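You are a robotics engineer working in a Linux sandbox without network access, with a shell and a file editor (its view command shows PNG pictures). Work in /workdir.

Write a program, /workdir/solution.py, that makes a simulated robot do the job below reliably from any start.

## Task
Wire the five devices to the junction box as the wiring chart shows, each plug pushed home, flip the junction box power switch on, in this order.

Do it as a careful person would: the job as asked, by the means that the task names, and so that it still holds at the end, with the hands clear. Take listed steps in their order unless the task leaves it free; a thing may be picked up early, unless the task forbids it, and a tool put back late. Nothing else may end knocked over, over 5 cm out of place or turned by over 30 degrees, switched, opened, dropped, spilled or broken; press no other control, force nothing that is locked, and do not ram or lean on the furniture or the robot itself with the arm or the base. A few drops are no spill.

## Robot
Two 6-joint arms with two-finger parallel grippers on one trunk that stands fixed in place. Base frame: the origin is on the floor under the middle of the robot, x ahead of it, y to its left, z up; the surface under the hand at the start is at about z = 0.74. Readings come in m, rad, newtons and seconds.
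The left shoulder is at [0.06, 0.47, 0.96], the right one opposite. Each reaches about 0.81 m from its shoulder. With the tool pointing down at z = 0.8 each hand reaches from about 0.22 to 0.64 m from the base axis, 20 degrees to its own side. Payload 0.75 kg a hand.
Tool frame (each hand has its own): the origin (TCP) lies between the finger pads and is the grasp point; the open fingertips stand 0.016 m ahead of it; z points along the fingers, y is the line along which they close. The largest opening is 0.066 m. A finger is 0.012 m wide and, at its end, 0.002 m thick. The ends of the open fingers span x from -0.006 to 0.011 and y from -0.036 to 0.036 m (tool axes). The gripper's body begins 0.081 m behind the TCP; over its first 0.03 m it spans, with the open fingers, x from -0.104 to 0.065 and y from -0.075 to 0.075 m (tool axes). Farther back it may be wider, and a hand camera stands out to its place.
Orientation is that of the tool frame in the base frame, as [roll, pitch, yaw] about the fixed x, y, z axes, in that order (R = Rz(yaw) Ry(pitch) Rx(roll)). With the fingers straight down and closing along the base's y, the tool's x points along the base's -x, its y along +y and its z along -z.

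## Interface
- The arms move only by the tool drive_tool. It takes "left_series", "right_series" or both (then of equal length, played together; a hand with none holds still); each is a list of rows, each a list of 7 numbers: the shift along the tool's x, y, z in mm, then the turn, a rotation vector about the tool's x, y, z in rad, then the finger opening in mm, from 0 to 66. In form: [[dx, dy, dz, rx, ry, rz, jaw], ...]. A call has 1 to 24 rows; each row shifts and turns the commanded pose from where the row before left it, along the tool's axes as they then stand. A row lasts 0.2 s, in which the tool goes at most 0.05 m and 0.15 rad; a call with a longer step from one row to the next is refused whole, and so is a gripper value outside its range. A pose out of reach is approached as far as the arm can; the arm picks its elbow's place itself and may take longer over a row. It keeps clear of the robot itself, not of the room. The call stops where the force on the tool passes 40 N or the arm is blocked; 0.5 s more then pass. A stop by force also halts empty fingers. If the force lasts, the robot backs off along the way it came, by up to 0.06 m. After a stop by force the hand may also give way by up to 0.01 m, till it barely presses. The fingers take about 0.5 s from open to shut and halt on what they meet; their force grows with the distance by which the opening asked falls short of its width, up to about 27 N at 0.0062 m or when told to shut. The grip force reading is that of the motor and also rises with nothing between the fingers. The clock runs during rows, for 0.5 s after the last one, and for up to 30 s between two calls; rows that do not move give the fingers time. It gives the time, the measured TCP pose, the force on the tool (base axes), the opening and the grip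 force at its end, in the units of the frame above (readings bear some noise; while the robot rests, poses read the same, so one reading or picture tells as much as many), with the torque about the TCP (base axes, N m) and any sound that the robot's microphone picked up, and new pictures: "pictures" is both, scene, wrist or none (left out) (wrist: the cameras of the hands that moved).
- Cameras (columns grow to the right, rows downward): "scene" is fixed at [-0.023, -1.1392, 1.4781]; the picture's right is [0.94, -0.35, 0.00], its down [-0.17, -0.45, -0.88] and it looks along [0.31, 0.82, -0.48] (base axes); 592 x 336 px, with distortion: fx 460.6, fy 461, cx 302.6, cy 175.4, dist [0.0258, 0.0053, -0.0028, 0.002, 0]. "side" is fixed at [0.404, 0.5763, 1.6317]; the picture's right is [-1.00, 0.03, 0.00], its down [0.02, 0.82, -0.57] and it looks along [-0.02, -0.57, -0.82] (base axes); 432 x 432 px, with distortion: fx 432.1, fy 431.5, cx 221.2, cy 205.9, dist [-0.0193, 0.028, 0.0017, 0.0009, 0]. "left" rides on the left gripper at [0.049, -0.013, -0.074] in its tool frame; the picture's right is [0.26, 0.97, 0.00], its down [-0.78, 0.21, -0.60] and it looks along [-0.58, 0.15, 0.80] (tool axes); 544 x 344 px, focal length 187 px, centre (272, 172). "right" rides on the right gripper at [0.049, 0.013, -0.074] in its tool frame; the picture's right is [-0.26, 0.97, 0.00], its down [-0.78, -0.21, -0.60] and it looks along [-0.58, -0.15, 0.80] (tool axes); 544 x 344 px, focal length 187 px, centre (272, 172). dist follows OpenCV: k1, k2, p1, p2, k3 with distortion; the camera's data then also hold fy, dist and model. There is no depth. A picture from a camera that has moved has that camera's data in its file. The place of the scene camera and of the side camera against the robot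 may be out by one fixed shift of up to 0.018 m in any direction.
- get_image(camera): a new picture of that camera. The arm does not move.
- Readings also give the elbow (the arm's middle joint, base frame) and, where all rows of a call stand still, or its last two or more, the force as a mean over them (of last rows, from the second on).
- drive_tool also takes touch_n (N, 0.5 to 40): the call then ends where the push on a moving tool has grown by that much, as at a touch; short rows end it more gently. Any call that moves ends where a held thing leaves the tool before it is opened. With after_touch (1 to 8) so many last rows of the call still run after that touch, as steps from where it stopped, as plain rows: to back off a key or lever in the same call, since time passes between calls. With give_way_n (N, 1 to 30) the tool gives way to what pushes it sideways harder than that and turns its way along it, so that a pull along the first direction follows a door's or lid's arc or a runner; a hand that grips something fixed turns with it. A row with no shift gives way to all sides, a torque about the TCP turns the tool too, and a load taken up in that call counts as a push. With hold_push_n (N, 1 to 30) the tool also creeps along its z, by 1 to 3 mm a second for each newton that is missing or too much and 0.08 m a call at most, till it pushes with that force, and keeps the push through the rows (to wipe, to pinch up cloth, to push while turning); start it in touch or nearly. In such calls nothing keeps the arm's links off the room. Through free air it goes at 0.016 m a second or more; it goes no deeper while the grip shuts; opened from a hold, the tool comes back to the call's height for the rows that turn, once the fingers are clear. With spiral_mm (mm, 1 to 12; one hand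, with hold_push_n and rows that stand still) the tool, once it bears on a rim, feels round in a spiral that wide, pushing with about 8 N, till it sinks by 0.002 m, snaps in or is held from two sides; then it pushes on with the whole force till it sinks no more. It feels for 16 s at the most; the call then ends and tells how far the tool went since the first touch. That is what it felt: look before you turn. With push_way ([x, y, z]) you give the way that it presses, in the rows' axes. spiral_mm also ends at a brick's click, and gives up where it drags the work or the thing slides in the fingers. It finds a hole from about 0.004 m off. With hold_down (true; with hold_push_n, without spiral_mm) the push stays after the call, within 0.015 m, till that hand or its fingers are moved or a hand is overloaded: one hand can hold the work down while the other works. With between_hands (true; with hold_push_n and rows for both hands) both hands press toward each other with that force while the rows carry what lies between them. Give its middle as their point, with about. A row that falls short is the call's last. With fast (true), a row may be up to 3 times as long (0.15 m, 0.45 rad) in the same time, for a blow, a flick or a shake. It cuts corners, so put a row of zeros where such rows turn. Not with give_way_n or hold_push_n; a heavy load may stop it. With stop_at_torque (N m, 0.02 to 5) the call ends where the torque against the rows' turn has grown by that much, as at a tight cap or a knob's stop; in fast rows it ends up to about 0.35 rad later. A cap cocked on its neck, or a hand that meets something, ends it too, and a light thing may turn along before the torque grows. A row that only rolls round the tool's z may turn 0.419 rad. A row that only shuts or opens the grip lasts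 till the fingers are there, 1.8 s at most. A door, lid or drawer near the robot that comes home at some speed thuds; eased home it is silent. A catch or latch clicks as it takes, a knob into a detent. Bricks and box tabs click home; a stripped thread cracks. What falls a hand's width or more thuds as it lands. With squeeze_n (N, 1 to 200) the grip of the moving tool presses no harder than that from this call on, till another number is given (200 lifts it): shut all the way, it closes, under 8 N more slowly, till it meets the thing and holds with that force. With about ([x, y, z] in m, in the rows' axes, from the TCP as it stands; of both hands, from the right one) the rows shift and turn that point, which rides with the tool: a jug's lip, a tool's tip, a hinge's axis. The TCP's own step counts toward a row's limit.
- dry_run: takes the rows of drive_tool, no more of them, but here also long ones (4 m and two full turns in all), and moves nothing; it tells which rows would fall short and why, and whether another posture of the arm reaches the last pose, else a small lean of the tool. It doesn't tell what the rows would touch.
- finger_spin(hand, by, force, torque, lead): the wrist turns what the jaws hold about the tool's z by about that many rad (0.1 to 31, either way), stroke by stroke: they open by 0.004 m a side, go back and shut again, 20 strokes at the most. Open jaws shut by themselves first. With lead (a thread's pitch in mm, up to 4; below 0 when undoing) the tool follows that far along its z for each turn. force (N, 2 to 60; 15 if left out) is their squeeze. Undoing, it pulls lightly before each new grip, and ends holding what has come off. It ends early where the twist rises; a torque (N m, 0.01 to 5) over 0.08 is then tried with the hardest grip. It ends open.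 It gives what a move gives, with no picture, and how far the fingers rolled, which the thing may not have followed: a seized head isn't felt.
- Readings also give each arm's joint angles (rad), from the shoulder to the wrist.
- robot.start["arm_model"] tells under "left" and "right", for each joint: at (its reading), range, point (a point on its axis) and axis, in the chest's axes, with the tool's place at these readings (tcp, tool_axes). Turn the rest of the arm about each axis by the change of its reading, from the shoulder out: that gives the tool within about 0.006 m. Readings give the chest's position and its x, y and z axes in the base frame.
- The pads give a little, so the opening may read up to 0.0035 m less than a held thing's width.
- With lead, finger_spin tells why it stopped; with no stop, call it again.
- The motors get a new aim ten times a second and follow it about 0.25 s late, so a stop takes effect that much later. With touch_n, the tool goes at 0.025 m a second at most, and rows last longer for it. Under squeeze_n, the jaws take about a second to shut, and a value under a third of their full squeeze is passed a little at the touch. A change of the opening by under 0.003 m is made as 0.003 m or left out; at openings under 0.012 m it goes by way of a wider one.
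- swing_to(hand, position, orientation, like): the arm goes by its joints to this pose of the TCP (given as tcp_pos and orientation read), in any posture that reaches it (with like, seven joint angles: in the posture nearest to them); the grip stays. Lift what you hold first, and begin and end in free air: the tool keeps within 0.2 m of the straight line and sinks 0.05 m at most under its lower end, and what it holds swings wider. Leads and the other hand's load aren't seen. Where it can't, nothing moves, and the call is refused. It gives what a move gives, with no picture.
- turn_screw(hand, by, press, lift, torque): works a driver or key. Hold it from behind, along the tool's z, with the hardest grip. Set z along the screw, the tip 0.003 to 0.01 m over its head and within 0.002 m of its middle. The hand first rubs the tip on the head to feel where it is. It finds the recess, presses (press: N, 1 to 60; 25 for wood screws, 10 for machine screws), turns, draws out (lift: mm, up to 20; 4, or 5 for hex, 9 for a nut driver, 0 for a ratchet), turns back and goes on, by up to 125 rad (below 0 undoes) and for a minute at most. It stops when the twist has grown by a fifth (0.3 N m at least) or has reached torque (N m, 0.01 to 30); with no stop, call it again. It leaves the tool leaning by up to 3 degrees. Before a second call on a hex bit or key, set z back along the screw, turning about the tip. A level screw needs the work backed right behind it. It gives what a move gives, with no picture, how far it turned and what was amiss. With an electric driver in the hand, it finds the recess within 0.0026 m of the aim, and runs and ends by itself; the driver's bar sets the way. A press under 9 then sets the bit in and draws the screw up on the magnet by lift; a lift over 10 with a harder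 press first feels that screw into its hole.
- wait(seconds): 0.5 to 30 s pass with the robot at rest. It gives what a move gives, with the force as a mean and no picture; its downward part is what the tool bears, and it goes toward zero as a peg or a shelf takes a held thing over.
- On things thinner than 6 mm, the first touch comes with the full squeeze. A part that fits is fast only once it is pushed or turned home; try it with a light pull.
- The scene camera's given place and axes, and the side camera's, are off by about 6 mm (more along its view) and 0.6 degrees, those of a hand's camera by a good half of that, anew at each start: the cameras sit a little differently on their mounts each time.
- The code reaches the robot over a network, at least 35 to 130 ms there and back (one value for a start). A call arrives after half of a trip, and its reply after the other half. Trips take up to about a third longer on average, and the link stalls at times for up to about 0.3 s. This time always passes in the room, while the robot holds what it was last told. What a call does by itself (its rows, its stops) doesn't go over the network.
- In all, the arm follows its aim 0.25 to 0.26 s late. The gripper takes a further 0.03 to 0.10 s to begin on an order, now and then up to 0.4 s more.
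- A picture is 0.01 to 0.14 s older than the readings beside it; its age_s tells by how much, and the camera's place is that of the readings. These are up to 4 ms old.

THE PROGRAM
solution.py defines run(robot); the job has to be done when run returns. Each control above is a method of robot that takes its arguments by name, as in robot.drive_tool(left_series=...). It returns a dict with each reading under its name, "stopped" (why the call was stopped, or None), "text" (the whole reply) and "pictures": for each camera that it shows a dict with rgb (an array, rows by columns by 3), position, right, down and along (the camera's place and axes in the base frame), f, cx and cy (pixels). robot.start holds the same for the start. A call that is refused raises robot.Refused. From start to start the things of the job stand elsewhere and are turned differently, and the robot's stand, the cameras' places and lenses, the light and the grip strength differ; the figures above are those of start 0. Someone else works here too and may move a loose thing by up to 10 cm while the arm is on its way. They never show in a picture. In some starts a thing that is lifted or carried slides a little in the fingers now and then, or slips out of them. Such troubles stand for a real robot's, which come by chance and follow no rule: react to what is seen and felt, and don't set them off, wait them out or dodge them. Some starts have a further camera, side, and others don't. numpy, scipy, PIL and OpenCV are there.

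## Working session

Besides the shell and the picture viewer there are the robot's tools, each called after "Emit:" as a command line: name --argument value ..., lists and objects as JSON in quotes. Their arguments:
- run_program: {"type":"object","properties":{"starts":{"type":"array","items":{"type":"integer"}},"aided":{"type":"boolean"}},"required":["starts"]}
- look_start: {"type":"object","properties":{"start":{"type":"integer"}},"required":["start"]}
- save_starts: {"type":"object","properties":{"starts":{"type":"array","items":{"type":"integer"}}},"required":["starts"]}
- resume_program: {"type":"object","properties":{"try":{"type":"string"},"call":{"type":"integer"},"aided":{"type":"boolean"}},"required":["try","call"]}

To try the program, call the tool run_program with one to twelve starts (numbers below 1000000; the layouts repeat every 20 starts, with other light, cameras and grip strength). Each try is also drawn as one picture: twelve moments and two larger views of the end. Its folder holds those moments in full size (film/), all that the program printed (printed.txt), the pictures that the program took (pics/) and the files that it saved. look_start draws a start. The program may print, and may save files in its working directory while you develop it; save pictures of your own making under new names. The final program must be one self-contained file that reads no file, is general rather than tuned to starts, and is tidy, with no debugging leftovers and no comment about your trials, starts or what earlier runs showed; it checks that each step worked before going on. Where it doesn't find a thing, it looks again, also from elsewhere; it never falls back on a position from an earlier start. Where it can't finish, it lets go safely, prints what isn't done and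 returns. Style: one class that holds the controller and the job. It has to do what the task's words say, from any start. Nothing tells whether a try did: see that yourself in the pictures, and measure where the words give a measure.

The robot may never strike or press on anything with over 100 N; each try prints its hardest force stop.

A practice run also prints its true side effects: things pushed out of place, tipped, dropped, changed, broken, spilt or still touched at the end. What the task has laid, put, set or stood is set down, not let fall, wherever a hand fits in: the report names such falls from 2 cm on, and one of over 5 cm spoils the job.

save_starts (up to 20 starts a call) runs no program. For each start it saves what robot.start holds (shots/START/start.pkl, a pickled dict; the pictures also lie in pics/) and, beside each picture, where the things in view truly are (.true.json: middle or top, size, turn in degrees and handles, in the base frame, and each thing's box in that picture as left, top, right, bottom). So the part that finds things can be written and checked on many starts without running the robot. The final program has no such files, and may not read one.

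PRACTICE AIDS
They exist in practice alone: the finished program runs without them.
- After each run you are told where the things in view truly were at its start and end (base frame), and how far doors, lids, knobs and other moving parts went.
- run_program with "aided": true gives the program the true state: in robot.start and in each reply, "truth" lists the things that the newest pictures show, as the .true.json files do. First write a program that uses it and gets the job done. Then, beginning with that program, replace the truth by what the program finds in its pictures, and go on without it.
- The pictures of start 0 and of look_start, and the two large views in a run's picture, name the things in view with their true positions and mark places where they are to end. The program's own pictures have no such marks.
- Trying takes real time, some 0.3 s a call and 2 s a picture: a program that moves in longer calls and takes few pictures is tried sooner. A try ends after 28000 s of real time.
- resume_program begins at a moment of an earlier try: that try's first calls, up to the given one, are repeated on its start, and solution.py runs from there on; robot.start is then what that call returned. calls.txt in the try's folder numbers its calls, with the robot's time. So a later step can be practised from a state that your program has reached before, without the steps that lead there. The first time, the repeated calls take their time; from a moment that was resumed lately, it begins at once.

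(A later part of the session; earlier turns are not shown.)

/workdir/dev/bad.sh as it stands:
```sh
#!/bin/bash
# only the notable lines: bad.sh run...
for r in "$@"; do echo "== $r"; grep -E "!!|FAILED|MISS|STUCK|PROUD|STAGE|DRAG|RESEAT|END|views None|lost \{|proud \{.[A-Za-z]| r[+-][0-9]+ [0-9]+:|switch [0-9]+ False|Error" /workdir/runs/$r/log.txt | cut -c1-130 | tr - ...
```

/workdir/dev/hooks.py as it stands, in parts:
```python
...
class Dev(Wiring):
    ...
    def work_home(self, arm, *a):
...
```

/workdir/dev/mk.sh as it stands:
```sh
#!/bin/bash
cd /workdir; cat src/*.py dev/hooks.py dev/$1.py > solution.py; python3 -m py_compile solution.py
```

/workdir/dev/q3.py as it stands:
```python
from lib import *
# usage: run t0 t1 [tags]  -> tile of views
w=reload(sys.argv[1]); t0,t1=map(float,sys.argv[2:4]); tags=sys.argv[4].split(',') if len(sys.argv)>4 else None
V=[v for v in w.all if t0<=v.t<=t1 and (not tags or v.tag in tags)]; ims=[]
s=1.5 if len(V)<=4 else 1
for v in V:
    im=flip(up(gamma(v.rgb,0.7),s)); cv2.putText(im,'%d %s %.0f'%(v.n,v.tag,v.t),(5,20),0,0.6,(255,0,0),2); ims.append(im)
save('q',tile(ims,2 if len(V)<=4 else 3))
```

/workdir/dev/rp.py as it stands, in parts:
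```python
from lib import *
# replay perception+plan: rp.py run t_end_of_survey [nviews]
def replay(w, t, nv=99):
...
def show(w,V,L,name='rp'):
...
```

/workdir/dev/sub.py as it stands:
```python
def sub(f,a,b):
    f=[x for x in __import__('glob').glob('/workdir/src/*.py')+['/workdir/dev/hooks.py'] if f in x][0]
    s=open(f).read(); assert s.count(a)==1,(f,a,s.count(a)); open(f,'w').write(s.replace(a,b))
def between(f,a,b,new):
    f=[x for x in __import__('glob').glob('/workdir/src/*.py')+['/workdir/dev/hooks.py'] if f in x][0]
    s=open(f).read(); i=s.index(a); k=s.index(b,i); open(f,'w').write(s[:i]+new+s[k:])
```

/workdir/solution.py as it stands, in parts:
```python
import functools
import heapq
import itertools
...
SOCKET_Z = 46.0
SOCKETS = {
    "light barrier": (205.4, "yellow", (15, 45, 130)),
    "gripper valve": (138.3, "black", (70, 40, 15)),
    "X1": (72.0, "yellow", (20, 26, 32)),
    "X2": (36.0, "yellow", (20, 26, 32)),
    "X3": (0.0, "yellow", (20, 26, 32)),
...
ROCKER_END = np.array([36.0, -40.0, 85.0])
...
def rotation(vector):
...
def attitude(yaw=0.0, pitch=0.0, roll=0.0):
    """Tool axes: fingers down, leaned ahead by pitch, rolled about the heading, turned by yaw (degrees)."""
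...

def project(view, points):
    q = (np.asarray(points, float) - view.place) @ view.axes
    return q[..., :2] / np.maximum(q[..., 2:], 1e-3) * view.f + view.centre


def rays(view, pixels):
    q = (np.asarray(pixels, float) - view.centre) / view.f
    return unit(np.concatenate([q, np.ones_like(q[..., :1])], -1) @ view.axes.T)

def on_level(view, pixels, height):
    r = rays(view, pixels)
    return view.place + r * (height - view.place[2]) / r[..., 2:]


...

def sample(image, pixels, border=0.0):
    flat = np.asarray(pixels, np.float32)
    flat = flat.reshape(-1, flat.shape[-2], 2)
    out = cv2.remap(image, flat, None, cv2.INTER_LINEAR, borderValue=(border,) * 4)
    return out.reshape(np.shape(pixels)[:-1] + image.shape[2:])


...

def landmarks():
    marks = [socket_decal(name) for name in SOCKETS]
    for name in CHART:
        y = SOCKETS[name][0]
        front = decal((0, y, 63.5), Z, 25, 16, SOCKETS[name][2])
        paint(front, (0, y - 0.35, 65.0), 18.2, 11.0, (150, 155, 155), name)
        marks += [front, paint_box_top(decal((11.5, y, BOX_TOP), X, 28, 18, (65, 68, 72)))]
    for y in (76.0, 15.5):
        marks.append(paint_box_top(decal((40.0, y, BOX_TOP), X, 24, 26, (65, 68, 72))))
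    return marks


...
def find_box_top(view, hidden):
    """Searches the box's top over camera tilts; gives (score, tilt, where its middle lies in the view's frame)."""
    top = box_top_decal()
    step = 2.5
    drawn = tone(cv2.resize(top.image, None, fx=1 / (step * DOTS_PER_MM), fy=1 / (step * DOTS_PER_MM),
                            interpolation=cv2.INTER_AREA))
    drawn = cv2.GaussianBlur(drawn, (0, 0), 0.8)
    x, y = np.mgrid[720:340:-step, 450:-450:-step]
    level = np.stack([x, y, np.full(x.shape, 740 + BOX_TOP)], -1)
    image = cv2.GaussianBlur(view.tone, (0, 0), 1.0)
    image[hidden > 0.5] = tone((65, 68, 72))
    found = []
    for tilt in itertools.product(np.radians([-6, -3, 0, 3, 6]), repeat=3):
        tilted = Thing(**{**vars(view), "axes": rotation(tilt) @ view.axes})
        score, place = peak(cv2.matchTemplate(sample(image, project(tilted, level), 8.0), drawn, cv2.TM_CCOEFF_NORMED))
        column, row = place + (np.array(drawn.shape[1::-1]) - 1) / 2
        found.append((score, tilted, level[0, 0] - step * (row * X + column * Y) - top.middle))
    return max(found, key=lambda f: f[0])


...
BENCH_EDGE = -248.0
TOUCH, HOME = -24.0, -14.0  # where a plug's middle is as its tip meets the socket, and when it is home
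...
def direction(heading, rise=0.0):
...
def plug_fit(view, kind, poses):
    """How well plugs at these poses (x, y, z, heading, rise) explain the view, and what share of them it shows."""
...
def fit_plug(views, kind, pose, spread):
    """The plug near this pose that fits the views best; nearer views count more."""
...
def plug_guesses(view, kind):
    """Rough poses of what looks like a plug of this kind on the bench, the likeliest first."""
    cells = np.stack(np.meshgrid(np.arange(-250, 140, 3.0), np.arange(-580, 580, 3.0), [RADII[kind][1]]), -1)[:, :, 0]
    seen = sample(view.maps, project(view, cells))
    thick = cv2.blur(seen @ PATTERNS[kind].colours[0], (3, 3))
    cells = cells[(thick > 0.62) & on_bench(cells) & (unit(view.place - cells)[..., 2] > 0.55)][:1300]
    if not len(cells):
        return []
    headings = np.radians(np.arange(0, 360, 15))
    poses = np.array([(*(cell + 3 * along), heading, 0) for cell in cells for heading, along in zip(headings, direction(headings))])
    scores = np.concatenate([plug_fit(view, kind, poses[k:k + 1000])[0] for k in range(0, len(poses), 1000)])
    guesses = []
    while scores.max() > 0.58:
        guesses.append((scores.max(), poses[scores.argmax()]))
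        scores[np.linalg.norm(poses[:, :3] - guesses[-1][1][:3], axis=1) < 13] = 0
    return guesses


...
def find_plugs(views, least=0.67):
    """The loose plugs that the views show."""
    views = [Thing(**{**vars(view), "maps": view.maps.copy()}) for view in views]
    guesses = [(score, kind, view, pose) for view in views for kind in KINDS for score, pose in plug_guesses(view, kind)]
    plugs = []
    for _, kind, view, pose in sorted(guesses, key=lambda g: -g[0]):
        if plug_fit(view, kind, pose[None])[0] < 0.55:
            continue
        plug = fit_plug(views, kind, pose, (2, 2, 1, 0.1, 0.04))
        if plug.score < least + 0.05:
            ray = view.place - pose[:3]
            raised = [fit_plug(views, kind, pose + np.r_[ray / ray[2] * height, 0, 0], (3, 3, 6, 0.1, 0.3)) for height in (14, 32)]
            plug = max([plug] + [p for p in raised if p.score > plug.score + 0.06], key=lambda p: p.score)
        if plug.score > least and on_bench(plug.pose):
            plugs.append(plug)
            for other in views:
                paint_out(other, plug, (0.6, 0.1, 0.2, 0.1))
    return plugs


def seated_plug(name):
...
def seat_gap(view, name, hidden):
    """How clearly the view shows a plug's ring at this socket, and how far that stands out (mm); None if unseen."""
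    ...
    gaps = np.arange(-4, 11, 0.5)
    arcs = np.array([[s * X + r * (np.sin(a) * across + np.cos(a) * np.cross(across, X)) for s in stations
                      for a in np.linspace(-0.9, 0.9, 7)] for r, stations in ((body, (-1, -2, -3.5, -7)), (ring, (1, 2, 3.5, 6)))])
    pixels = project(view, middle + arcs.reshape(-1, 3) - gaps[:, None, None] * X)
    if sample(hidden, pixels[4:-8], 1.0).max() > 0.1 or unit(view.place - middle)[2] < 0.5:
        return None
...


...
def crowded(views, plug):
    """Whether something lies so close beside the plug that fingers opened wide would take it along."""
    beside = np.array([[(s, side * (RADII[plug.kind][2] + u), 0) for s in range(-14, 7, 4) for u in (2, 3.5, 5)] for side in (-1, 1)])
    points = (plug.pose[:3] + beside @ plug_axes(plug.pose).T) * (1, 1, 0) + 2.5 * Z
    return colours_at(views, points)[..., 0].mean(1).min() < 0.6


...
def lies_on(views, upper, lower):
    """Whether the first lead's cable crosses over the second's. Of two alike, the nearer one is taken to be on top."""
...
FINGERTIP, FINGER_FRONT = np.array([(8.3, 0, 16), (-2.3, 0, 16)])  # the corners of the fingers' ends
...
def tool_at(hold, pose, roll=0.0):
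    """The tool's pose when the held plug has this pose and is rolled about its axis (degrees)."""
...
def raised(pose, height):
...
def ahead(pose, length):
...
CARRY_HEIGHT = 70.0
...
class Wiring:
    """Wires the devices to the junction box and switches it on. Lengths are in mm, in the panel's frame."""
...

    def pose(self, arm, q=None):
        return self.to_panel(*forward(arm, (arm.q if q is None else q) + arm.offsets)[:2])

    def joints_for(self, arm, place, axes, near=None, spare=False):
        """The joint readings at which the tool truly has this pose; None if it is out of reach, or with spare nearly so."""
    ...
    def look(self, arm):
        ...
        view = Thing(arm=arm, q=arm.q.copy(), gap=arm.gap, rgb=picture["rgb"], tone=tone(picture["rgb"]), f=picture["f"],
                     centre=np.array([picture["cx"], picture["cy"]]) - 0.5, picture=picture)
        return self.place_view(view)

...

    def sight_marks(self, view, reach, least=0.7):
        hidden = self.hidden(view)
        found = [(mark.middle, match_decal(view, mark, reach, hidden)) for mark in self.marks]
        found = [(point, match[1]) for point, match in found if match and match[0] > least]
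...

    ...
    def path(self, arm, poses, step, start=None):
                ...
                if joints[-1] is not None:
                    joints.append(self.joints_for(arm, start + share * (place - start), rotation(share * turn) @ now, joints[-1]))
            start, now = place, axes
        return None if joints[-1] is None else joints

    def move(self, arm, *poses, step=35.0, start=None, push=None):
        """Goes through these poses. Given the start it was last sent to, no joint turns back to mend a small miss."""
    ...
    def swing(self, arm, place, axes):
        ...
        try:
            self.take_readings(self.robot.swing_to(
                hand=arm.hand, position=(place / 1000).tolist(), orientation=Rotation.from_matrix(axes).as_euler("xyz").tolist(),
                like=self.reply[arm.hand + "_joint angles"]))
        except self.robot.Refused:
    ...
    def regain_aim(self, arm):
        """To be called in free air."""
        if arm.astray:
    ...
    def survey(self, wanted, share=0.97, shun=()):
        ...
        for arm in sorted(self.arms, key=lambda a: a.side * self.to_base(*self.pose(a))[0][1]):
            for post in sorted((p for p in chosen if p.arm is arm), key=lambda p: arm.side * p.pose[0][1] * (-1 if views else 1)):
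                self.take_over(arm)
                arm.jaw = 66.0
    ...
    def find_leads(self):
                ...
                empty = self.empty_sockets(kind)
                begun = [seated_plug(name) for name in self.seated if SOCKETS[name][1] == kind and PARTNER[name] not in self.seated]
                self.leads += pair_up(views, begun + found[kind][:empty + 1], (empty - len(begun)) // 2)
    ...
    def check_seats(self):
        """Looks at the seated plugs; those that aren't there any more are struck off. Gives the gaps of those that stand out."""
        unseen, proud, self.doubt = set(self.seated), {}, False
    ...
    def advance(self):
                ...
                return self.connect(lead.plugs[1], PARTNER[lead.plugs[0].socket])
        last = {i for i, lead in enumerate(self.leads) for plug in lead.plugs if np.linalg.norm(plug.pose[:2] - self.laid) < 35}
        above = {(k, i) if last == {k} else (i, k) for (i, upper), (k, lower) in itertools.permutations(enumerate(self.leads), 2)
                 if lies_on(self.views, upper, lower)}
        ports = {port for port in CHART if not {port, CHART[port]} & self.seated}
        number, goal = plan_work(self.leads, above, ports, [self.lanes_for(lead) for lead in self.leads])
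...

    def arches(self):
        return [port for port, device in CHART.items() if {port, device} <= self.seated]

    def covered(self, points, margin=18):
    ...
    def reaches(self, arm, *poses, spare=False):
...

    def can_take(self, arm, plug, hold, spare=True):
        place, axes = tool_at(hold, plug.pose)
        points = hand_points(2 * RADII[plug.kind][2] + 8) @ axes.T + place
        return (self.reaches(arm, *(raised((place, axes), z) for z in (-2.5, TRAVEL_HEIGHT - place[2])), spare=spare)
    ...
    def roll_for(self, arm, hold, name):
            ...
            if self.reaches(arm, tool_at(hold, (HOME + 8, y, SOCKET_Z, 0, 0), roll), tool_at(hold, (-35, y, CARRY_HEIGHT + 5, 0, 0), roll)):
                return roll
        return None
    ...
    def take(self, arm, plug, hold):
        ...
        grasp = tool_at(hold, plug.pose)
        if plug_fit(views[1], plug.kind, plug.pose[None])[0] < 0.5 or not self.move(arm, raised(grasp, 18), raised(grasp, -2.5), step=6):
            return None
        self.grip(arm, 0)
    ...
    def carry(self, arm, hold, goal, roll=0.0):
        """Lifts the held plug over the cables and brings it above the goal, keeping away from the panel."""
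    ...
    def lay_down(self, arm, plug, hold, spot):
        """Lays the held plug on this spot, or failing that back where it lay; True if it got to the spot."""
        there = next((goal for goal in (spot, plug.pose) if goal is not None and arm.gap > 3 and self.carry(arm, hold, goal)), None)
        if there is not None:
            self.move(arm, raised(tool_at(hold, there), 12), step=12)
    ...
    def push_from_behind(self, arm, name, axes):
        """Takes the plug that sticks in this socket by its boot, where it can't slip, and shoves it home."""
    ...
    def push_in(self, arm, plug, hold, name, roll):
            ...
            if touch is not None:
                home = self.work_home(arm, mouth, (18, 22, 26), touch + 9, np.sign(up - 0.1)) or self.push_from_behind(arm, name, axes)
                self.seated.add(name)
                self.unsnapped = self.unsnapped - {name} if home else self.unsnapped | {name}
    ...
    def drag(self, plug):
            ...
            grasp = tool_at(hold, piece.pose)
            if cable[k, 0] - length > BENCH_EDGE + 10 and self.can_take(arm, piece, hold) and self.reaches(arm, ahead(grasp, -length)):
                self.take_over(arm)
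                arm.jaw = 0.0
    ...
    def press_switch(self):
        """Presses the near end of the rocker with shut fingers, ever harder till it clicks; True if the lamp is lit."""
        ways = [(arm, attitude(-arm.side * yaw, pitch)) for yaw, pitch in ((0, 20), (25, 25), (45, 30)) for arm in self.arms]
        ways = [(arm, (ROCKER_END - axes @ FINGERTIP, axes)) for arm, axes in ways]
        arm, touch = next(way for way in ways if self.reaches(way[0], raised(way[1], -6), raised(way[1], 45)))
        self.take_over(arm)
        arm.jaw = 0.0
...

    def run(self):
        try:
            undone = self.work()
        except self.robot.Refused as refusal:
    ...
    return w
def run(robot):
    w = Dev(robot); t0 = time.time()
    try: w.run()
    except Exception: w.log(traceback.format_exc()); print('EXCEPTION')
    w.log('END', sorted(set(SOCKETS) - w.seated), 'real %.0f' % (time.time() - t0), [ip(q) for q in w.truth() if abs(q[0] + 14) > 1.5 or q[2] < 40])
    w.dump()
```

```bash
cd /workdir/dev; python3 - <<'E'
from sub import *
sub('a_geom','import functools\n','''"""Wires five devices to the junction box as the chart shows, then switches the box on.

The hand cameras find the panel and calibrate the arms on it. The leads are found on the bench, sorted so that none gets
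under another, and plugged in by feel till each plug snaps home.
"""
import functools
''')
sub('a_geom','''SOCKETS = {
''','''SOCKETS = {  # y, the kind of plug that fits, the colour of the face about it
''')
sub('a_geom','''def project(view, points):
''','''def project(view, points):
    """The pixels at which the view shows these points."""
''')
sub('a_geom','''def on_level(view, pixels, height):
''','''def on_level(view, pixels, height):
    """The points at this height that these pixels show."""
''')
sub('a_geom','''def sample(image, pixels, border=0.0):
''','''def sample(image, pixels, border=0.0):
    """The image's values at these pixels, interpolated."""
''')
sub('b_panel','''def landmarks():
''','''def landmarks():
    """The sockets, their labels and the ends of the box's name plate."""
''')
sub('b_panel','''    """Searches the box's top over camera tilts; gives (score, tilt, where its middle lies in the view's frame)."""''',
'''    """Searches for the box's top over camera tilts; gives the score, the tilted view and the panel's origin."""''')
sub('b_panel','''view.axes



def lamp_is_lit(view):
''','''view.axes


def lamp_is_lit(view):
    """Whether the power lamp is much brighter than the box's top about it."""
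''')
sub('c_plugs','''    poses = np.array([(*(cell + 3 * along), heading, 0) for cell in cells for heading, along in zip(headings, direction(headings))])
''','''    poses = np.array([(*(cell + 3 * along), heading, 0)
                      for cell in cells for heading, along in zip(headings, direction(headings))])
''')
sub('c_plugs','''            raised = [fit_plug(views, kind, pose + np.r_[ray / ray[2] * height, 0, 0], (3, 3, 6, 0.1, 0.3)) for height in (14, 32)]
            plug = max([plug] + [p for p in raised if''','''            higher = [fit_plug(views, kind, pose + np.r_[ray / ray[2] * height, 0, 0], (3, 3, 6, 0.1, 0.3))
                      for height in (14, 32)]
            plug = max([plug] + [p for p in higher if''')
sub('c_plugs','''    arcs = np.array([[s * X + r * (np.sin(a) * across + np.cos(a) * np.cross(across, X)) for s in stations
                      for a in np.linspace(-0.9, 0.9, 7)] for r, stations in ((body, (-1, -2, -3.5, -7)), (ring, (1, 2, 3.5, 6)))])
''','''    arcs = np.array([[s * X + r * (np.sin(a) * across + np.cos(a) * np.cross(across, X))
                      for s in stations for a in np.linspace(-0.9, 0.9, 7)]
                     for r, stations in ((body, (-1, -2, -3.5, -7)), (ring, (1, 2, 3.5, 6)))])
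''')
sub('c_wires','''for u in (2, 3.5, 5)] for side in (-1, 1)])''','''for u in (2, 3.5, 5)]
                       for side in (-1, 1)])''')
sub('d_ctrl','''                    joints.append(self.joints_for(arm, start + share * (place - start), rotation(share * turn) @ now, joints[-1]))
''','''                    between = start + share * (place - start), rotation(share * turn) @ now
                    joints.append(self.joints_for(arm, *between, joints[-1]))
''')
sub('d_ctrl','''                hand=arm.hand, position=(place / 1000).tolist(), orientation=Rotation.from_matrix(axes).as_euler("xyz").tolist(),
                like=self.reply[arm.hand + "_joint angles"]))''','''                hand=arm.hand, position=(place / 1000).tolist(),
                orientation=Rotation.from_matrix(axes).as_euler("xyz").tolist(), like=self.reply[arm.hand + "_joint angles"]))''')
sub('d_ctrl',''' - 0.5, picture=picture)''',''' - 0.5)''')
sub('d_ctrl','''    def pose(self, arm, q=None):
''','''    def pose(self, arm, q=None):
        """Where the tool truly is, now or at these joint readings."""
''')
sub('d_ctrl','''    def sight_marks(self, view, reach, least=0.7):
''','''    def sight_marks(self, view, reach, least=0.7):
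        """The places and pixels of the landmarks that the view shows."""
''')
sub('d_ctrl','''        """To be called in free air."""''','''        """Makes an aim that a stop left uncertain exact again; the hand has to be in free air."""''')
sub('f_survey','''            for post in sorted((p for p in chosen if p.arm is arm), key=lambda p: arm.side * p.pose[0][1] * (-1 if views else 1)):
''','''            way = -arm.side if views else arm.side
            for post in sorted((p for p in chosen if p.arm is arm), key=lambda p: way * p.pose[0][1]):
''')
sub('f_survey','''                begun = [seated_plug(name) for name in self.seated if SOCKETS''','''                begun = [seated_plug(name) for name in sorted(self.seated)
                         if SOCKETS''')
sub('f_survey','''"""Looks at the seated plugs; those that aren't there any more are struck off. Gives the gaps of those that stand out."""''','''"""Looks at the seated plugs and strikes off those that are gone. Gives the gaps of those that aren't home."""''')
sub('g_job','''        last = {i for i, lead in enumerate(self.leads) for plug in lead.plugs if np.linalg.norm(plug.pose[:2] - self.laid) < 35}
        above = {(k, i) if last == {k} else (i, k) for (i, upper), (k, lower) in itertools.permutations(enumerate(self.leads), 2)
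                 if lies_on(self.views, upper, lower)}
''','''        just_laid = {i for i, lead in enumerate(self.leads) for plug in lead.plugs
                     if np.linalg.norm(plug.pose[:2] - self.laid) < 35}
        above = {(k, i) if just_laid == {k} else (i, k) for i, k in itertools.permutations(range(len(self.leads)), 2)
                 if lies_on(self.views, self.leads[i], self.leads[k])}
''')
between('g_job','        y = SOCKETS[name][0]\n        for roll in','                return roll','''        y = SOCKETS[name][0]
        poses = (HOME + 8, y, SOCKET_Z, 0, 0), (-35, y, CARRY_HEIGHT + 5, 0, 0)
        for roll in -arm.side * np.array([0, 7, 14, 21]):
            if self.reaches(arm, *(tool_at(hold, pose, roll) for pose in poses)):
''')
sub('g_job','''        if plug_fit(views[1], plug.kind, plug.pose[None])[0] < 0.5 or not self.move(arm, raised(grasp, 18), raised(grasp, -2.5), step=6):
''','''        if (plug_fit(views[1], plug.kind, plug.pose[None])[0] < 0.5
                or not self.move(arm, raised(grasp, 18), raised(grasp, -2.5), step=6)):
''')
sub('g_job','''        there = next((goal for goal in (spot, plug.pose) if goal is not None and arm.gap > 3 and self.carry(arm, hold, goal)), None)
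''','''        goals = [plug.pose] if spot is None else [spot, plug.pose]
        there = next((goal for goal in goals if arm.gap > 3 and self.carry(arm, hold, goal)), None)
''')
sub('g_job','''                home = self.work_home(arm, mouth, (18, 22, 26), touch + 9, np.sign(up - 0.1)) or self.push_from_behind(arm, name, axes)
''','''                home = (self.work_home(arm, mouth, (18, 22, 26), touch + 9, 1 if up > 0 else -1)
                        or self.push_from_behind(arm, name, axes))
''')
sub('g_job','''            if cable[k, 0] - length > BENCH_EDGE + 10 and self.can_take(arm, piece, hold) and self.reaches(arm, ahead(grasp, -length)):
''','''            if (cable[k, 0] - length > BENCH_EDGE + 10 and self.can_take(arm, piece, hold)
                    and self.reaches(arm, ahead(grasp, -length))):
''')
sub('g_job','''    def arches(self):
''','''    def arches(self):
        """The ports whose leads are in at both ends."""
''')
sub('g_job','''    def can_take(self, arm, plug, hold, spare=True):
''','''    def can_take(self, arm, plug, hold, spare=True):
        """Whether the arm reaches the plug with this hold, and its hand has room there."""
''')
sub('g_job','''        arm, touch = next(way for way in ways if self.reaches(way[0], raised(way[1], -6), raised(way[1], 45)))
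''','''        ways = [(arm, touch) for arm, touch in ways if self.reaches(arm, raised(touch, -6), raised(touch, 45))]
        if not ways:
            return False
        arm, touch = ways[0]
''')
sub('g_job','''        ways = [(arm, attitude(-arm.side * yaw, pitch)) for yaw, pitch in ((0, 20), (25, 25), (45, 30)) for arm in self.arms]
        ways = [(arm, (ROCKER_END - axes @ FINGERTIP, axes)) for arm, axes in ways]
''','''        leans = [(arm, attitude(-arm.side * yaw, pitch)) for yaw, pitch in ((0, 20), (25, 25), (45, 30)) for arm in self.arms]
        ways = [(arm, (ROCKER_END - axes @ FINGERTIP, axes)) for arm, axes in leans]
''')
sub('g_job','''    def run(self):
''','''    def run(self):
        """Does the job, takes the hands clear and tells how it went."""
''')
E
cat > final.sh <<'E'
#!/bin/bash
cd /workdir; python3 - <<'P'
import glob,re
s=''.join(open(f).read() for f in sorted(glob.glob('/workdir/src/*.py')))
s=re.sub(r'\n{2,}(# -{20,} )',r'\n\n\n\1',s); s=re.sub(r'\n{4,}','\n\n\n',s)
open('/workdir/solution.py','w').write(s.rstrip()+'\n\n\ndef run(robot):\n    Wiring(robot).run()\n')
P
python3 -m py_compile solution.py; wc solution.py
E
chmod +x final.sh; ./final.sh; grep -n "\.picture\|picture=" ../src/*.py hooks.py; python3 rp.py 039_start118 54 | cut -c1-200; ./mk.sh e15
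```

```text
 1613 10558 84682 solution.py
6 views ['b(-77,-211,8 h8 r0)0.89', 'y(-109,291,7 h12 r0)0.89', 'y(-106,81,7 h6 r0)0.88', 'b(-71,123,8 h-27 r0)0.86', 'b(-127,2,8 h-37 r0)0.85', 'y(-90,-38,7 h5 r0)0.85', 'b(-94,-96,8 h8 r0)0.85', 'y(
['y (-37,-400,7 h11 r0) (-59,-287,7 h11 r0) 0.75', 'y (-90,-38,7 h5 r0) (-106,81,7 h6 r0) 0.83', 'y (-85,178,7 h13 r0) (-109,291,7 h12 r0) 0.83', 'b (-77,-211,8 h8 r0) (-94,-96,8 h8 r0) 0.78', 'b (-12
above {(4, 1), (4, 2)} plan 4 400.0 [-80, -40, 0, 40, 80, 120, 160, 200, 240, 280, 320, 360, 400, 440, 480]
```

Emit:
run_program --starts '[103,106,107,108,111,112]'

```text
start 103: the program ran to its end; ended at 806 s after 584 calls; force stops 0; side effects: none; picture: runs/040_start103/film.png
truly, at the start (base frame, m): yellow lead middle [0.25, 0.336, 0.743]; yellow plug middle [0.329, 0.417, 0.747], turned -75.0 degrees; yellow plug middle [0.358, 0.304, 0.747], turned -75.0 degrees; black lead middle [0.305, -0.106, 0.743]; black plug middle [0.41, -0.065, 0.748], turned -100.0 degrees; black plug middle [0.39, -0.18, 0.748], turned -100.0 degrees; yellow lead middle [0.298, -0.251, 0.743]; yellow plug middle [0.411, -0.245, 0.747], turned -118.0 degrees; yellow plug middle [0.356, -0.347, 0.747], turned -118.0 degrees; black lead middle [0.254, 0.134, 0.745]; black plug middle [0.362, 0.177, 0.748], turned -97.0 degrees; black plug middle [0.339, 0.067, 0.749], turned -95.0 degrees; yellow lead middle [0.306, 0.106, 0.743]; yellow plug middle [0.418, 0.121, 0.747], turned -113.0 degrees; yellow plug middle [0.373, 0.014, 0.747], turned -113.0 degrees; junction box power switch middle [0.516, 0.01, 0.819], turned to -7.0 degrees (shut -7.0, open 7.0)
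truly, at the end (base frame, m): yellow lead middle [0.364, 0.17, 0.772]; yellow plug middle [0.455, 0.255, 0.786], turned -91.0 degrees; yellow plug middle [0.456, 0.086, 0.786], turned -90.0 degrees; black lead middle [0.377, -0.104, 0.767]; black plug middle [0.455, 0.013, 0.787], turned -87.0 degrees; black plug middle [0.456, -0.22, 0.785], turned -91.0 degrees; yellow lead middle [0.37, -0.053, 0.775]; yellow plug middle [0.456, 0.049, 0.786], turned -89.0 degrees; yellow plug middle [0.456, -0.155, 0.786], turned -90.0 degrees; black lead middle [0.371, 0.082, 0.773]; black plug middle [0.456, 0.188, 0.786], turned -90.0 degrees; black plug middle [0.456, -0.022, 0.786], turned -90.0 degrees; yellow lead middle [0.371, 0.017, 0.771]; yellow plug middle [0.456, 0.122, 0.786], turned -89.0 degrees; yellow plug middle [0.456, -0.088, 0.786], turned -91.0 degrees; junction box power switch middle [0.516, 0.01, 0.819], turned to 7.0 degrees (shut -7.0, open 7.0)
truly, parts that move: junction box power switch turns from -7 (shut) to 7 (open) degrees: -7 at the start, -7 to 7 on the way, 7 at the end
All five devices are wired and the power is on.

start 106: the program ran to its end; ended at 743 s after 519 calls; force stops 0; side effects: none; picture: runs/040_start106/film.png
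truly, at the start (base frame, m): yellow lead middle [0.334, 0.517, 0.743]; yellow plug middle [0.447, 0.511, 0.747], turned -124.0 degrees; yellow plug middle [0.382, 0.415, 0.747], turned -124.0 degrees; black lead middle [0.287, 0.04, 0.745]; black plug middle [0.381, 0.103, 0.748], turned -86.0 degrees; black plug middle [0.386, -0.012, 0.748], turned -87.0 degrees; yellow lead middle [0.269, -0.154, 0.743]; yellow plug middle [0.368, -0.099, 0.747], turned -92.0 degrees; yellow plug middle [0.364, -0.215, 0.747], turned -92.0 degrees; black lead middle [0.283, 0.284, 0.743]; black plug middle [0.384, 0.335, 0.748], turned -94.0 degrees; black plug middle [0.376, 0.219, 0.748], turned -94.0 degrees; yellow lead middle [0.286, 0.118, 0.743]; yellow plug middle [0.38, 0.181, 0.747], turned -87.0 degrees; yellow plug middle [0.385, 0.065, 0.747], turned -87.0 degrees; junction box power switch middle [0.516, 0.06, 0.819], turned to -7.0 degrees (shut -7.0, open 7.0)
truly, at the end (base frame, m): yellow lead middle [0.365, 0.22, 0.771]; yellow plug middle [0.456, 0.305, 0.786], turned -90.0 degrees; yellow plug middle [0.456, 0.136, 0.786], turned -91.0 degrees; black lead middle [0.377, -0.054, 0.774]; black plug middle [0.456, 0.064, 0.786], turned -90.0 degrees; black plug middle [0.456, -0.17, 0.786], turned -90.0 degrees; yellow lead middle [0.369, -0.003, 0.775]; yellow plug middle [0.456, 0.1, 0.786], turned -90.0 degrees; yellow plug middle [0.456, -0.105, 0.785], turned -90.0 degrees; black lead middle [0.371, 0.133, 0.771]; black plug middle [0.456, 0.238, 0.786], turned -90.0 degrees; black plug middle [0.456, 0.028, 0.787], turned -91.0 degrees; yellow lead middle [0.372, 0.069, 0.768]; yellow plug middle [0.456, 0.172, 0.786], turned -89.0 degrees; yellow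 plug middle [0.455, -0.037, 0.787], turned -93.0 degrees; junction box power switch middle [0.516, 0.06, 0.819], turned to 7.0 degrees (shut -7.0, open 7.0)
truly, parts that move: junction box power switch turns from -7 (shut) to 7 (open) degrees: -7 at the start, -7 to 7 on the way, 7 at the end
All five devices are wired and the power is on.

start 107: the program ran to its end; ended at 724 s after 540 calls; force stops 0; side effects: none; picture: runs/040_start107/film.png
truly, at the start (base frame, m): yellow lead middle [0.404, 0.443, 0.743]; yellow plug middle [0.464, 0.539, 0.747], turned -63.0 degrees; yellow plug middle [0.517, 0.436, 0.747], turned -63.0 degrees; black lead middle [0.279, 0.107, 0.745]; black plug middle [0.401, 0.093, 0.748], turned -121.0 degrees; black plug middle [0.307, 0.001, 0.748], turned -131.0 degrees; yellow lead middle [0.327, -0.242, 0.743]; yellow plug middle [0.409, -0.165, 0.747], turned -78.0 degrees; yellow plug middle [0.433, -0.278, 0.747], turned -78.0 degrees; black lead middle [0.246, 0.272, 0.743]; black plug middle [0.35, 0.308, 0.748], turned -100.0 degrees; black plug middle [0.334, 0.211, 0.748], turned -93.0 degrees; yellow lead middle [0.29, 0.105, 0.743]; yellow plug middle [0.378, 0.141, 0.747], turned -107.0 degrees; yellow plug middle [0.392, 0.039, 0.747], turned -98.0 degrees; junction box power switch middle [0.516, 0.06, 0.819], turned to -7.0 degrees (shut -7.0, open 7.0)
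truly, at the end (base frame, m): yellow lead middle [0.365, 0.22, 0.77]; yellow plug middle [0.456, 0.305, 0.786], turned -90.0 degrees; yellow plug middle [0.456, 0.136, 0.786], turned -90.0 degrees; black lead middle [0.377, -0.054, 0.772]; black plug middle [0.456, 0.064, 0.786], turned -89.0 degrees; black plug middle [0.456, -0.17, 0.786], turned -90.0 degrees; yellow lead middle [0.37, -0.001, 0.775]; yellow plug middle [0.456, 0.1, 0.786], turned -90.0 degrees; yellow plug middle [0.456, -0.105, 0.786], turned -90.0 degrees; black lead middle [0.372, 0.131, 0.771]; black plug middle [0.456, 0.238, 0.786], turned -90.0 degrees; black plug middle [0.456, 0.028, 0.786], turned -90.0 degrees; yellow lead middle [0.372, 0.067, 0.768]; yellow plug middle [0.456, 0.172, 0.786], turned -89.0 degrees; yellow plug middle [0.456, -0.038, 0.785], turned -90.0 degrees; junction box power switch middle [0.516, 0.06, 0.819], turned to 7.0 degrees (shut -7.0, open 7.0)
truly, parts that move: junction box power switch turns from -7 (shut) to 7 (open) degrees: -7 at the start, -7 to 7 on the way, 7 at the end
All five devices are wired and the power is on.

start 108: the program ran to its end; ended at 776 s after 544 calls; force stops 0; side effects: none; picture: runs/040_start108/film.png
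truly, at the start (base frame, m): yellow lead middle [0.364, 0.491, 0.743]; yellow plug middle [0.476, 0.503, 0.747], turned -115.0 degrees; yellow plug middle [0.428, 0.397, 0.747], turned -115.0 degrees; black lead middle [0.334, 0.009, 0.743]; black plug middle [0.422, 0.079, 0.748], turned -82.0 degrees; black plug middle [0.438, -0.036, 0.748], turned -82.0 degrees; yellow lead middle [0.254, -0.122, 0.74]; yellow plug middle [0.349, -0.061, 0.747], turned -89.0 degrees; yellow plug middle [0.352, -0.177, 0.747], turned -89.0 degrees; black lead middle [0.339, 0.222, 0.743]; black plug middle [0.409, 0.31, 0.748], turned -69.0 degrees; black plug middle [0.45, 0.201, 0.748], turned -69.0 degrees; yellow lead middle [0.363, 0.079, 0.744]; yellow plug middle [0.463, 0.132, 0.747], turned -93.0 degrees; yellow plug middle [0.457, 0.016, 0.747], turned -93.0 degrees; junction box power switch middle [0.566, 0.06, 0.819], turned to -7.0 degrees (shut -7.0, open 7.0)
truly, at the end (base frame, m): yellow lead middle [0.415, 0.22, 0.77]; yellow plug middle [0.506, 0.305, 0.785], turned -90.0 degrees; yellow plug middle [0.506, 0.136, 0.786], turned -90.0 degrees; black lead middle [0.427, -0.053, 0.77]; black plug middle [0.504, 0.064, 0.786], turned -89.0 degrees; black plug middle [0.506, -0.17, 0.787], turned -91.0 degrees; yellow lead middle [0.42, -0.006, 0.77]; yellow plug middle [0.505, 0.1, 0.785], turned -90.0 degrees; yellow plug middle [0.506, -0.105, 0.786], turned -90.0 degrees; black lead middle [0.422, 0.132, 0.771]; black plug middle [0.506, 0.238, 0.786], turned -90.0 degrees; black plug middle [0.506, 0.028, 0.786], turned -90.0 degrees; yellow lead middle [0.422, 0.067, 0.769]; yellow plug middle [0.506, 0.172, 0.786], turned -90.0 degrees; yellow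 plug middle [0.506, -0.038, 0.786], turned -90.0 degrees; junction box power switch middle [0.566, 0.06, 0.819], turned to 7.0 degrees (shut -7.0, open 7.0)
truly, parts that move: junction box power switch turns from -7 (shut) to 7 (open) degrees: -7 at the start, -7 to 7 on the way, 7 at the end
All five devices are wired and the power is on.

start 111: the program ran to its end; ended at 758 s after 568 calls; force stops 0; side effects: none; picture: runs/040_start111/film.png
truly, at the start (base frame, m): yellow lead middle [0.27, 0.454, 0.742]; yellow plug middle [0.377, 0.489, 0.747], turned -103.0 degrees; yellow plug middle [0.351, 0.376, 0.747], turned -103.0 degrees; black lead middle [0.335, 0.036, 0.745]; black plug middle [0.427, 0.102, 0.748], turned -84.0 degrees; black plug middle [0.435, -0.014, 0.748], turned -86.0 degrees; yellow lead middle [0.343, -0.175, 0.743]; yellow plug middle [0.416, -0.088, 0.747], turned -71.0 degrees; yellow plug middle [0.454, -0.198, 0.747], turned -71.0 degrees; black lead middle [0.276, 0.277, 0.743]; black plug middle [0.387, 0.3, 0.748], turned -109.0 degrees; black plug middle [0.349, 0.19, 0.748], turned -109.0 degrees; yellow lead middle [0.333, 0.074, 0.743]; yellow plug middle [0.424, 0.14, 0.747], turned -86.0 degrees; yellow plug middle [0.434, 0.024, 0.747], turned -85.0 degrees; junction box power switch middle [0.566, 0.06, 0.819], turned to -7.0 degrees (shut -7.0, open 7.0)
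truly, at the end (base frame, m): yellow lead middle [0.415, 0.22, 0.772]; yellow plug middle [0.506, 0.305, 0.786], turned -90.0 degrees; yellow plug middle [0.506, 0.136, 0.786], turned -90.0 degrees; black lead middle [0.427, -0.052, 0.774]; black plug middle [0.506, 0.064, 0.786], turned -90.0 degrees; black plug middle [0.506, -0.17, 0.786], turned -91.0 degrees; yellow lead middle [0.418, -0.004, 0.777]; yellow plug middle [0.505, 0.099, 0.786], turned -87.0 degrees; yellow plug middle [0.505, -0.105, 0.786], turned -90.0 degrees; black lead middle [0.421, 0.132, 0.774]; black plug middle [0.505, 0.238, 0.787], turned -89.0 degrees; black plug middle [0.506, 0.028, 0.787], turned -90.0 degrees; yellow lead middle [0.422, 0.066, 0.769]; yellow plug middle [0.506, 0.172, 0.786], turned -90.0 degrees; yellow plug middle [0.506, -0.038, 0.786], turned -90.0 degrees; junction box power switch middle [0.566, 0.06, 0.819], turned to 7.0 degrees (shut -7.0, open 7.0)
truly, parts that move: junction box power switch turns from -7 (shut) to 7 (open) degrees: -7 at the start, -7 to 7 on the way, 7 at the end
All five devices are wired and the power is on.

start 112: the program ran to its end; ended at 1219 s after 884 calls; force stops 0; side effects: none; picture: runs/040_start112/film.png
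truly, at the start (base frame, m): yellow lead middle [0.316, 0.244, 0.743]; yellow plug middle [0.413, 0.303, 0.747], turned -88.0 degrees; yellow plug middle [0.413, 0.187, 0.747], turned -91.0 degrees; black lead middle [0.34, -0.04, 0.743]; black plug middle [0.403, 0.053, 0.748], turned -65.0 degrees; black plug middle [0.452, -0.052, 0.748], turned -65.0 degrees; yellow lead middle [0.328, -0.275, 0.743]; yellow plug middle [0.44, -0.257, 0.747], turned -112.0 degrees; yellow plug middle [0.397, -0.364, 0.747], turned -112.0 degrees; black lead middle [0.305, 0.202, 0.745]; black plug middle [0.398, 0.266, 0.748], turned -85.0 degrees; black plug middle [0.405, 0.153, 0.748], turned -85.0 degrees; yellow lead middle [0.34, 0.056, 0.745]; yellow plug middle [0.439, 0.11, 0.747], turned -92.0 degrees; yellow plug middle [0.435, -0.006, 0.747], turned -93.0 degrees; junction box power switch middle [0.566, 0.01, 0.819], turned to -7.0 degrees (shut -7.0, open 7.0)
truly, at the end (base frame, m): yellow lead middle [0.415, 0.17, 0.771]; yellow plug middle [0.506, 0.255, 0.786], turned -90.0 degrees; yellow plug middle [0.506, 0.086, 0.786], turned -91.0 degrees; black lead middle [0.429, -0.102, 0.764]; black plug middle [0.506, 0.014, 0.786], turned -89.0 degrees; black plug middle [0.506, -0.219, 0.786], turned -93.0 degrees; yellow lead middle [0.422, -0.061, 0.765]; yellow plug middle [0.505, 0.049, 0.785], turned -86.0 degrees; yellow plug middle [0.506, -0.155, 0.785], turned -91.0 degrees; black lead middle [0.376, 0.047, 0.759]; black plug middle [0.377, 0.202, 0.748], turned -20.0 degrees; black plug middle [0.505, -0.021, 0.787], turned -91.0 degrees; yellow lead middle [0.422, 0.021, 0.766]; yellow plug middle [0.506, 0.122, 0.786], turned -89.0 degrees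; yellow plug middle [0.506, -0.087, 0.785], turned -92.0 degrees; junction box power switch middle [0.566, 0.01, 0.819], turned to -7.0 degrees (shut -7.0, open 7.0)
truly, parts that move: junction box power switch turns from -7 (shut) to 7 (open) degrees: -7 at the start, -7 to -7 on the way, -7 at the end
Not done: no plug is home in gripper valve, so the power is left off.
```

```bash
cd /workdir/dev; ./bad.sh $(ls ../runs | grep ^040) | grep -v " push " | head -70
```

```text
== 040_start103
 677 #493 STAGE (-60,-293,7 h-30 r0)
 806 #584 END [] real 889 []
== 040_start106
 528 #364 STAGE (-159,-273,7 h-3 r0)
 743 #519 END [] real 804 []
== 040_start107
 478 #361 STAGE (-99,-309,7 h-2 r0)
 574 #427 DRAG 9 True
 574 #427 FAILED pressure switch
 724 #540 END [] real 802 []
== 040_start108
 524 #355 STAGE (-150,-118,7 h38 r0)
 776 #544 END [] real 822 []
== 040_start111
 503 #374 STAGE (-168,276,7 h-13 r0)
 623 #465 STAGE (-100,-310,7 h-2 r0)
 758 #568 END [] real 823 []
== 040_start112
 319 #239 STAGE (-159,69,7 h3 r0)
 562 #431 !! shove stopped in row 3 (right hand): the arm was blocked; the commanded pose is now the measured one 
 565 #433 !! shove stopped in row 3 (right hand): the arm was blocked; the commanded pose is now the measured one snap
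 720 #560 DRAG 0 False
 720 #560 STAGE (-10,49,8 h-90 r0)
 720 #560 DRAG 0 False
 720 #560 FAILED shift
 720 #560 FAILED gripper valve
 799 #602 DRAG 9 True
 799 #602 FAILED gripper valve
 833 #634 STAGE (-8,-48,8 h54 r0)
 860 #643 DRAG 9 True
 860 #643 FAILED shift
 860 #643 FAILED gripper valve
 897 #675 STAGE (-9,-48,8 h51 r0)
 926 #685 DRAG 10 True
 926 #685 FAILED shift
 926 #685 FAILED gripper valve
 961 #717 STAGE (-8,-276,8 h130 r0)
 961 #717 DRAG 0 False
 961 #717 FAILED shift
 961 #717 FAILED gripper valve
 1006 #749 DRAG 0 False
 1006 #749 STAGE (-11,-24,8 h-86 r0)
 1006 #749 DRAG 0 False
 1006 #749 FAILED shift
 1006 #749 FAILED gripper valve
 1052 #782 STAGE (-9,-86,16 h90 r16)
 1082 #792 DRAG 10 True
 1082 #792 FAILED shift
 1082 #792 FAILED gripper valve
 1085 #796 STAGE (-10,-246,8 h138 r0)
 1085 #796 DRAG 0 False
 1085 #796 FAILED shift
 1085 #796 FAILED gripper valve
 1124 #827 STAGE (-13,55,8 h135 r0)
 1124 #827 DRAG 0 False
 1124 #827 FAILED shift
 1124 #827 FAILED gripper valve
 1167 #859 STAGE (-10,218,8 h-89 r0)
 1167 #859 DRAG 0 False
 1167 #859 FAILED shift
 1167 #859 FAILED gripper valve
 1180 #863 STAGE (-9,-172,30 h-75 r-40)
 1199 #873 DRAG 10 True
 1199 #873 FAILED shift
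 1199 #873 FAILED gripper valve
 1218 #884 END ['gripper valve'] real 1336 []
```

```bash
cd /workdir/dev; awk '$1>=590 && $1<=830' ../runs/040_start112/log.txt | grep -v -E "DRAG|FAILED" | cut -c1-170 | tr -s ' '; grep -A3 "CONNECT X4" ../runs/040_start108/log.txt | cut -c1-150| tr -s ' '; python3 q3.py 040_start112 670 692 survey
```

```text
 592 #456 take right 20 [-7. 0. 11.8] tcp [-134.6 -211.2 18.8] gap 12.0 F [-3.3 -3.5 6.6]
 625 #480 push n4 t0.9 4:1.6/1 8:2.2/1 13:4.0 18:4.4/1 22:4.6 26:5.1/1 r-4 26:5.7/3 r+8 26:4.9/-1 r-12 26:7.1/3 r+16 26:3.3/-4 r-8 
 634 #488 push 22:-9.9 27:-8.2 32:-5.6 16:-5.5 SNAP
 648 #500 survey 4 views ['b (-104,389,8 h4 r0) (-102,489,8 h0 r0) 0.55'] min 0.80
 648 #500 CONNECT X5 (-104,389,8 h4 r0)
 657 #507 take left 10 [-10.4 0. 10.5] tcp [-113. 390.1 18.7] gap 14.9 F [-13.2 1.5 26.7]
 679 #523 push n4 t2.1 4:3.7/-1 8:4.5/-1 13:5.3 18:6.6/-1 22:9.4 16:9.6 SNAP
 720 #560 survey 15 views ['b X5 (-10,49,8 h-90 r0) 0.43'] min 0.61
 720 #560 CONNECT gripper valve (-10,49,8 h-90 r0)
 720 #560 STAGE (-10,49,8 h-90 r0)
 769 #593 survey 15 views ['b X5 (-9,-48,8 h50 r0) 0.12'] min 0.60
 769 #593 CONNECT gripper valve (-9,-48,8 h50 r0)
 286 #184 CONNECT X4 (-98,-20,8 h9 r0)
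 304 #192 take left 20 [-7.3 0. 9.8] tcp [-105.4 -24.3 18. ] gap 14.9 F [-3.2 2.8 5.5]
 324 #210 push n8 t-0.3 4:1.2 8:2.0 13:3.0 18:3.9 22:6.6 16:6.6 SNAP
 340 #222 survey 4 views ['y (-169,-277,7 h-2 r0) (-172,-162,7 h-0 r0) 0.77', 'y (-159,29,7 h0 r0) (-156,133,7 h2 r0) 0.82', 'y (-99,349,7 h3 r0) (-9
```

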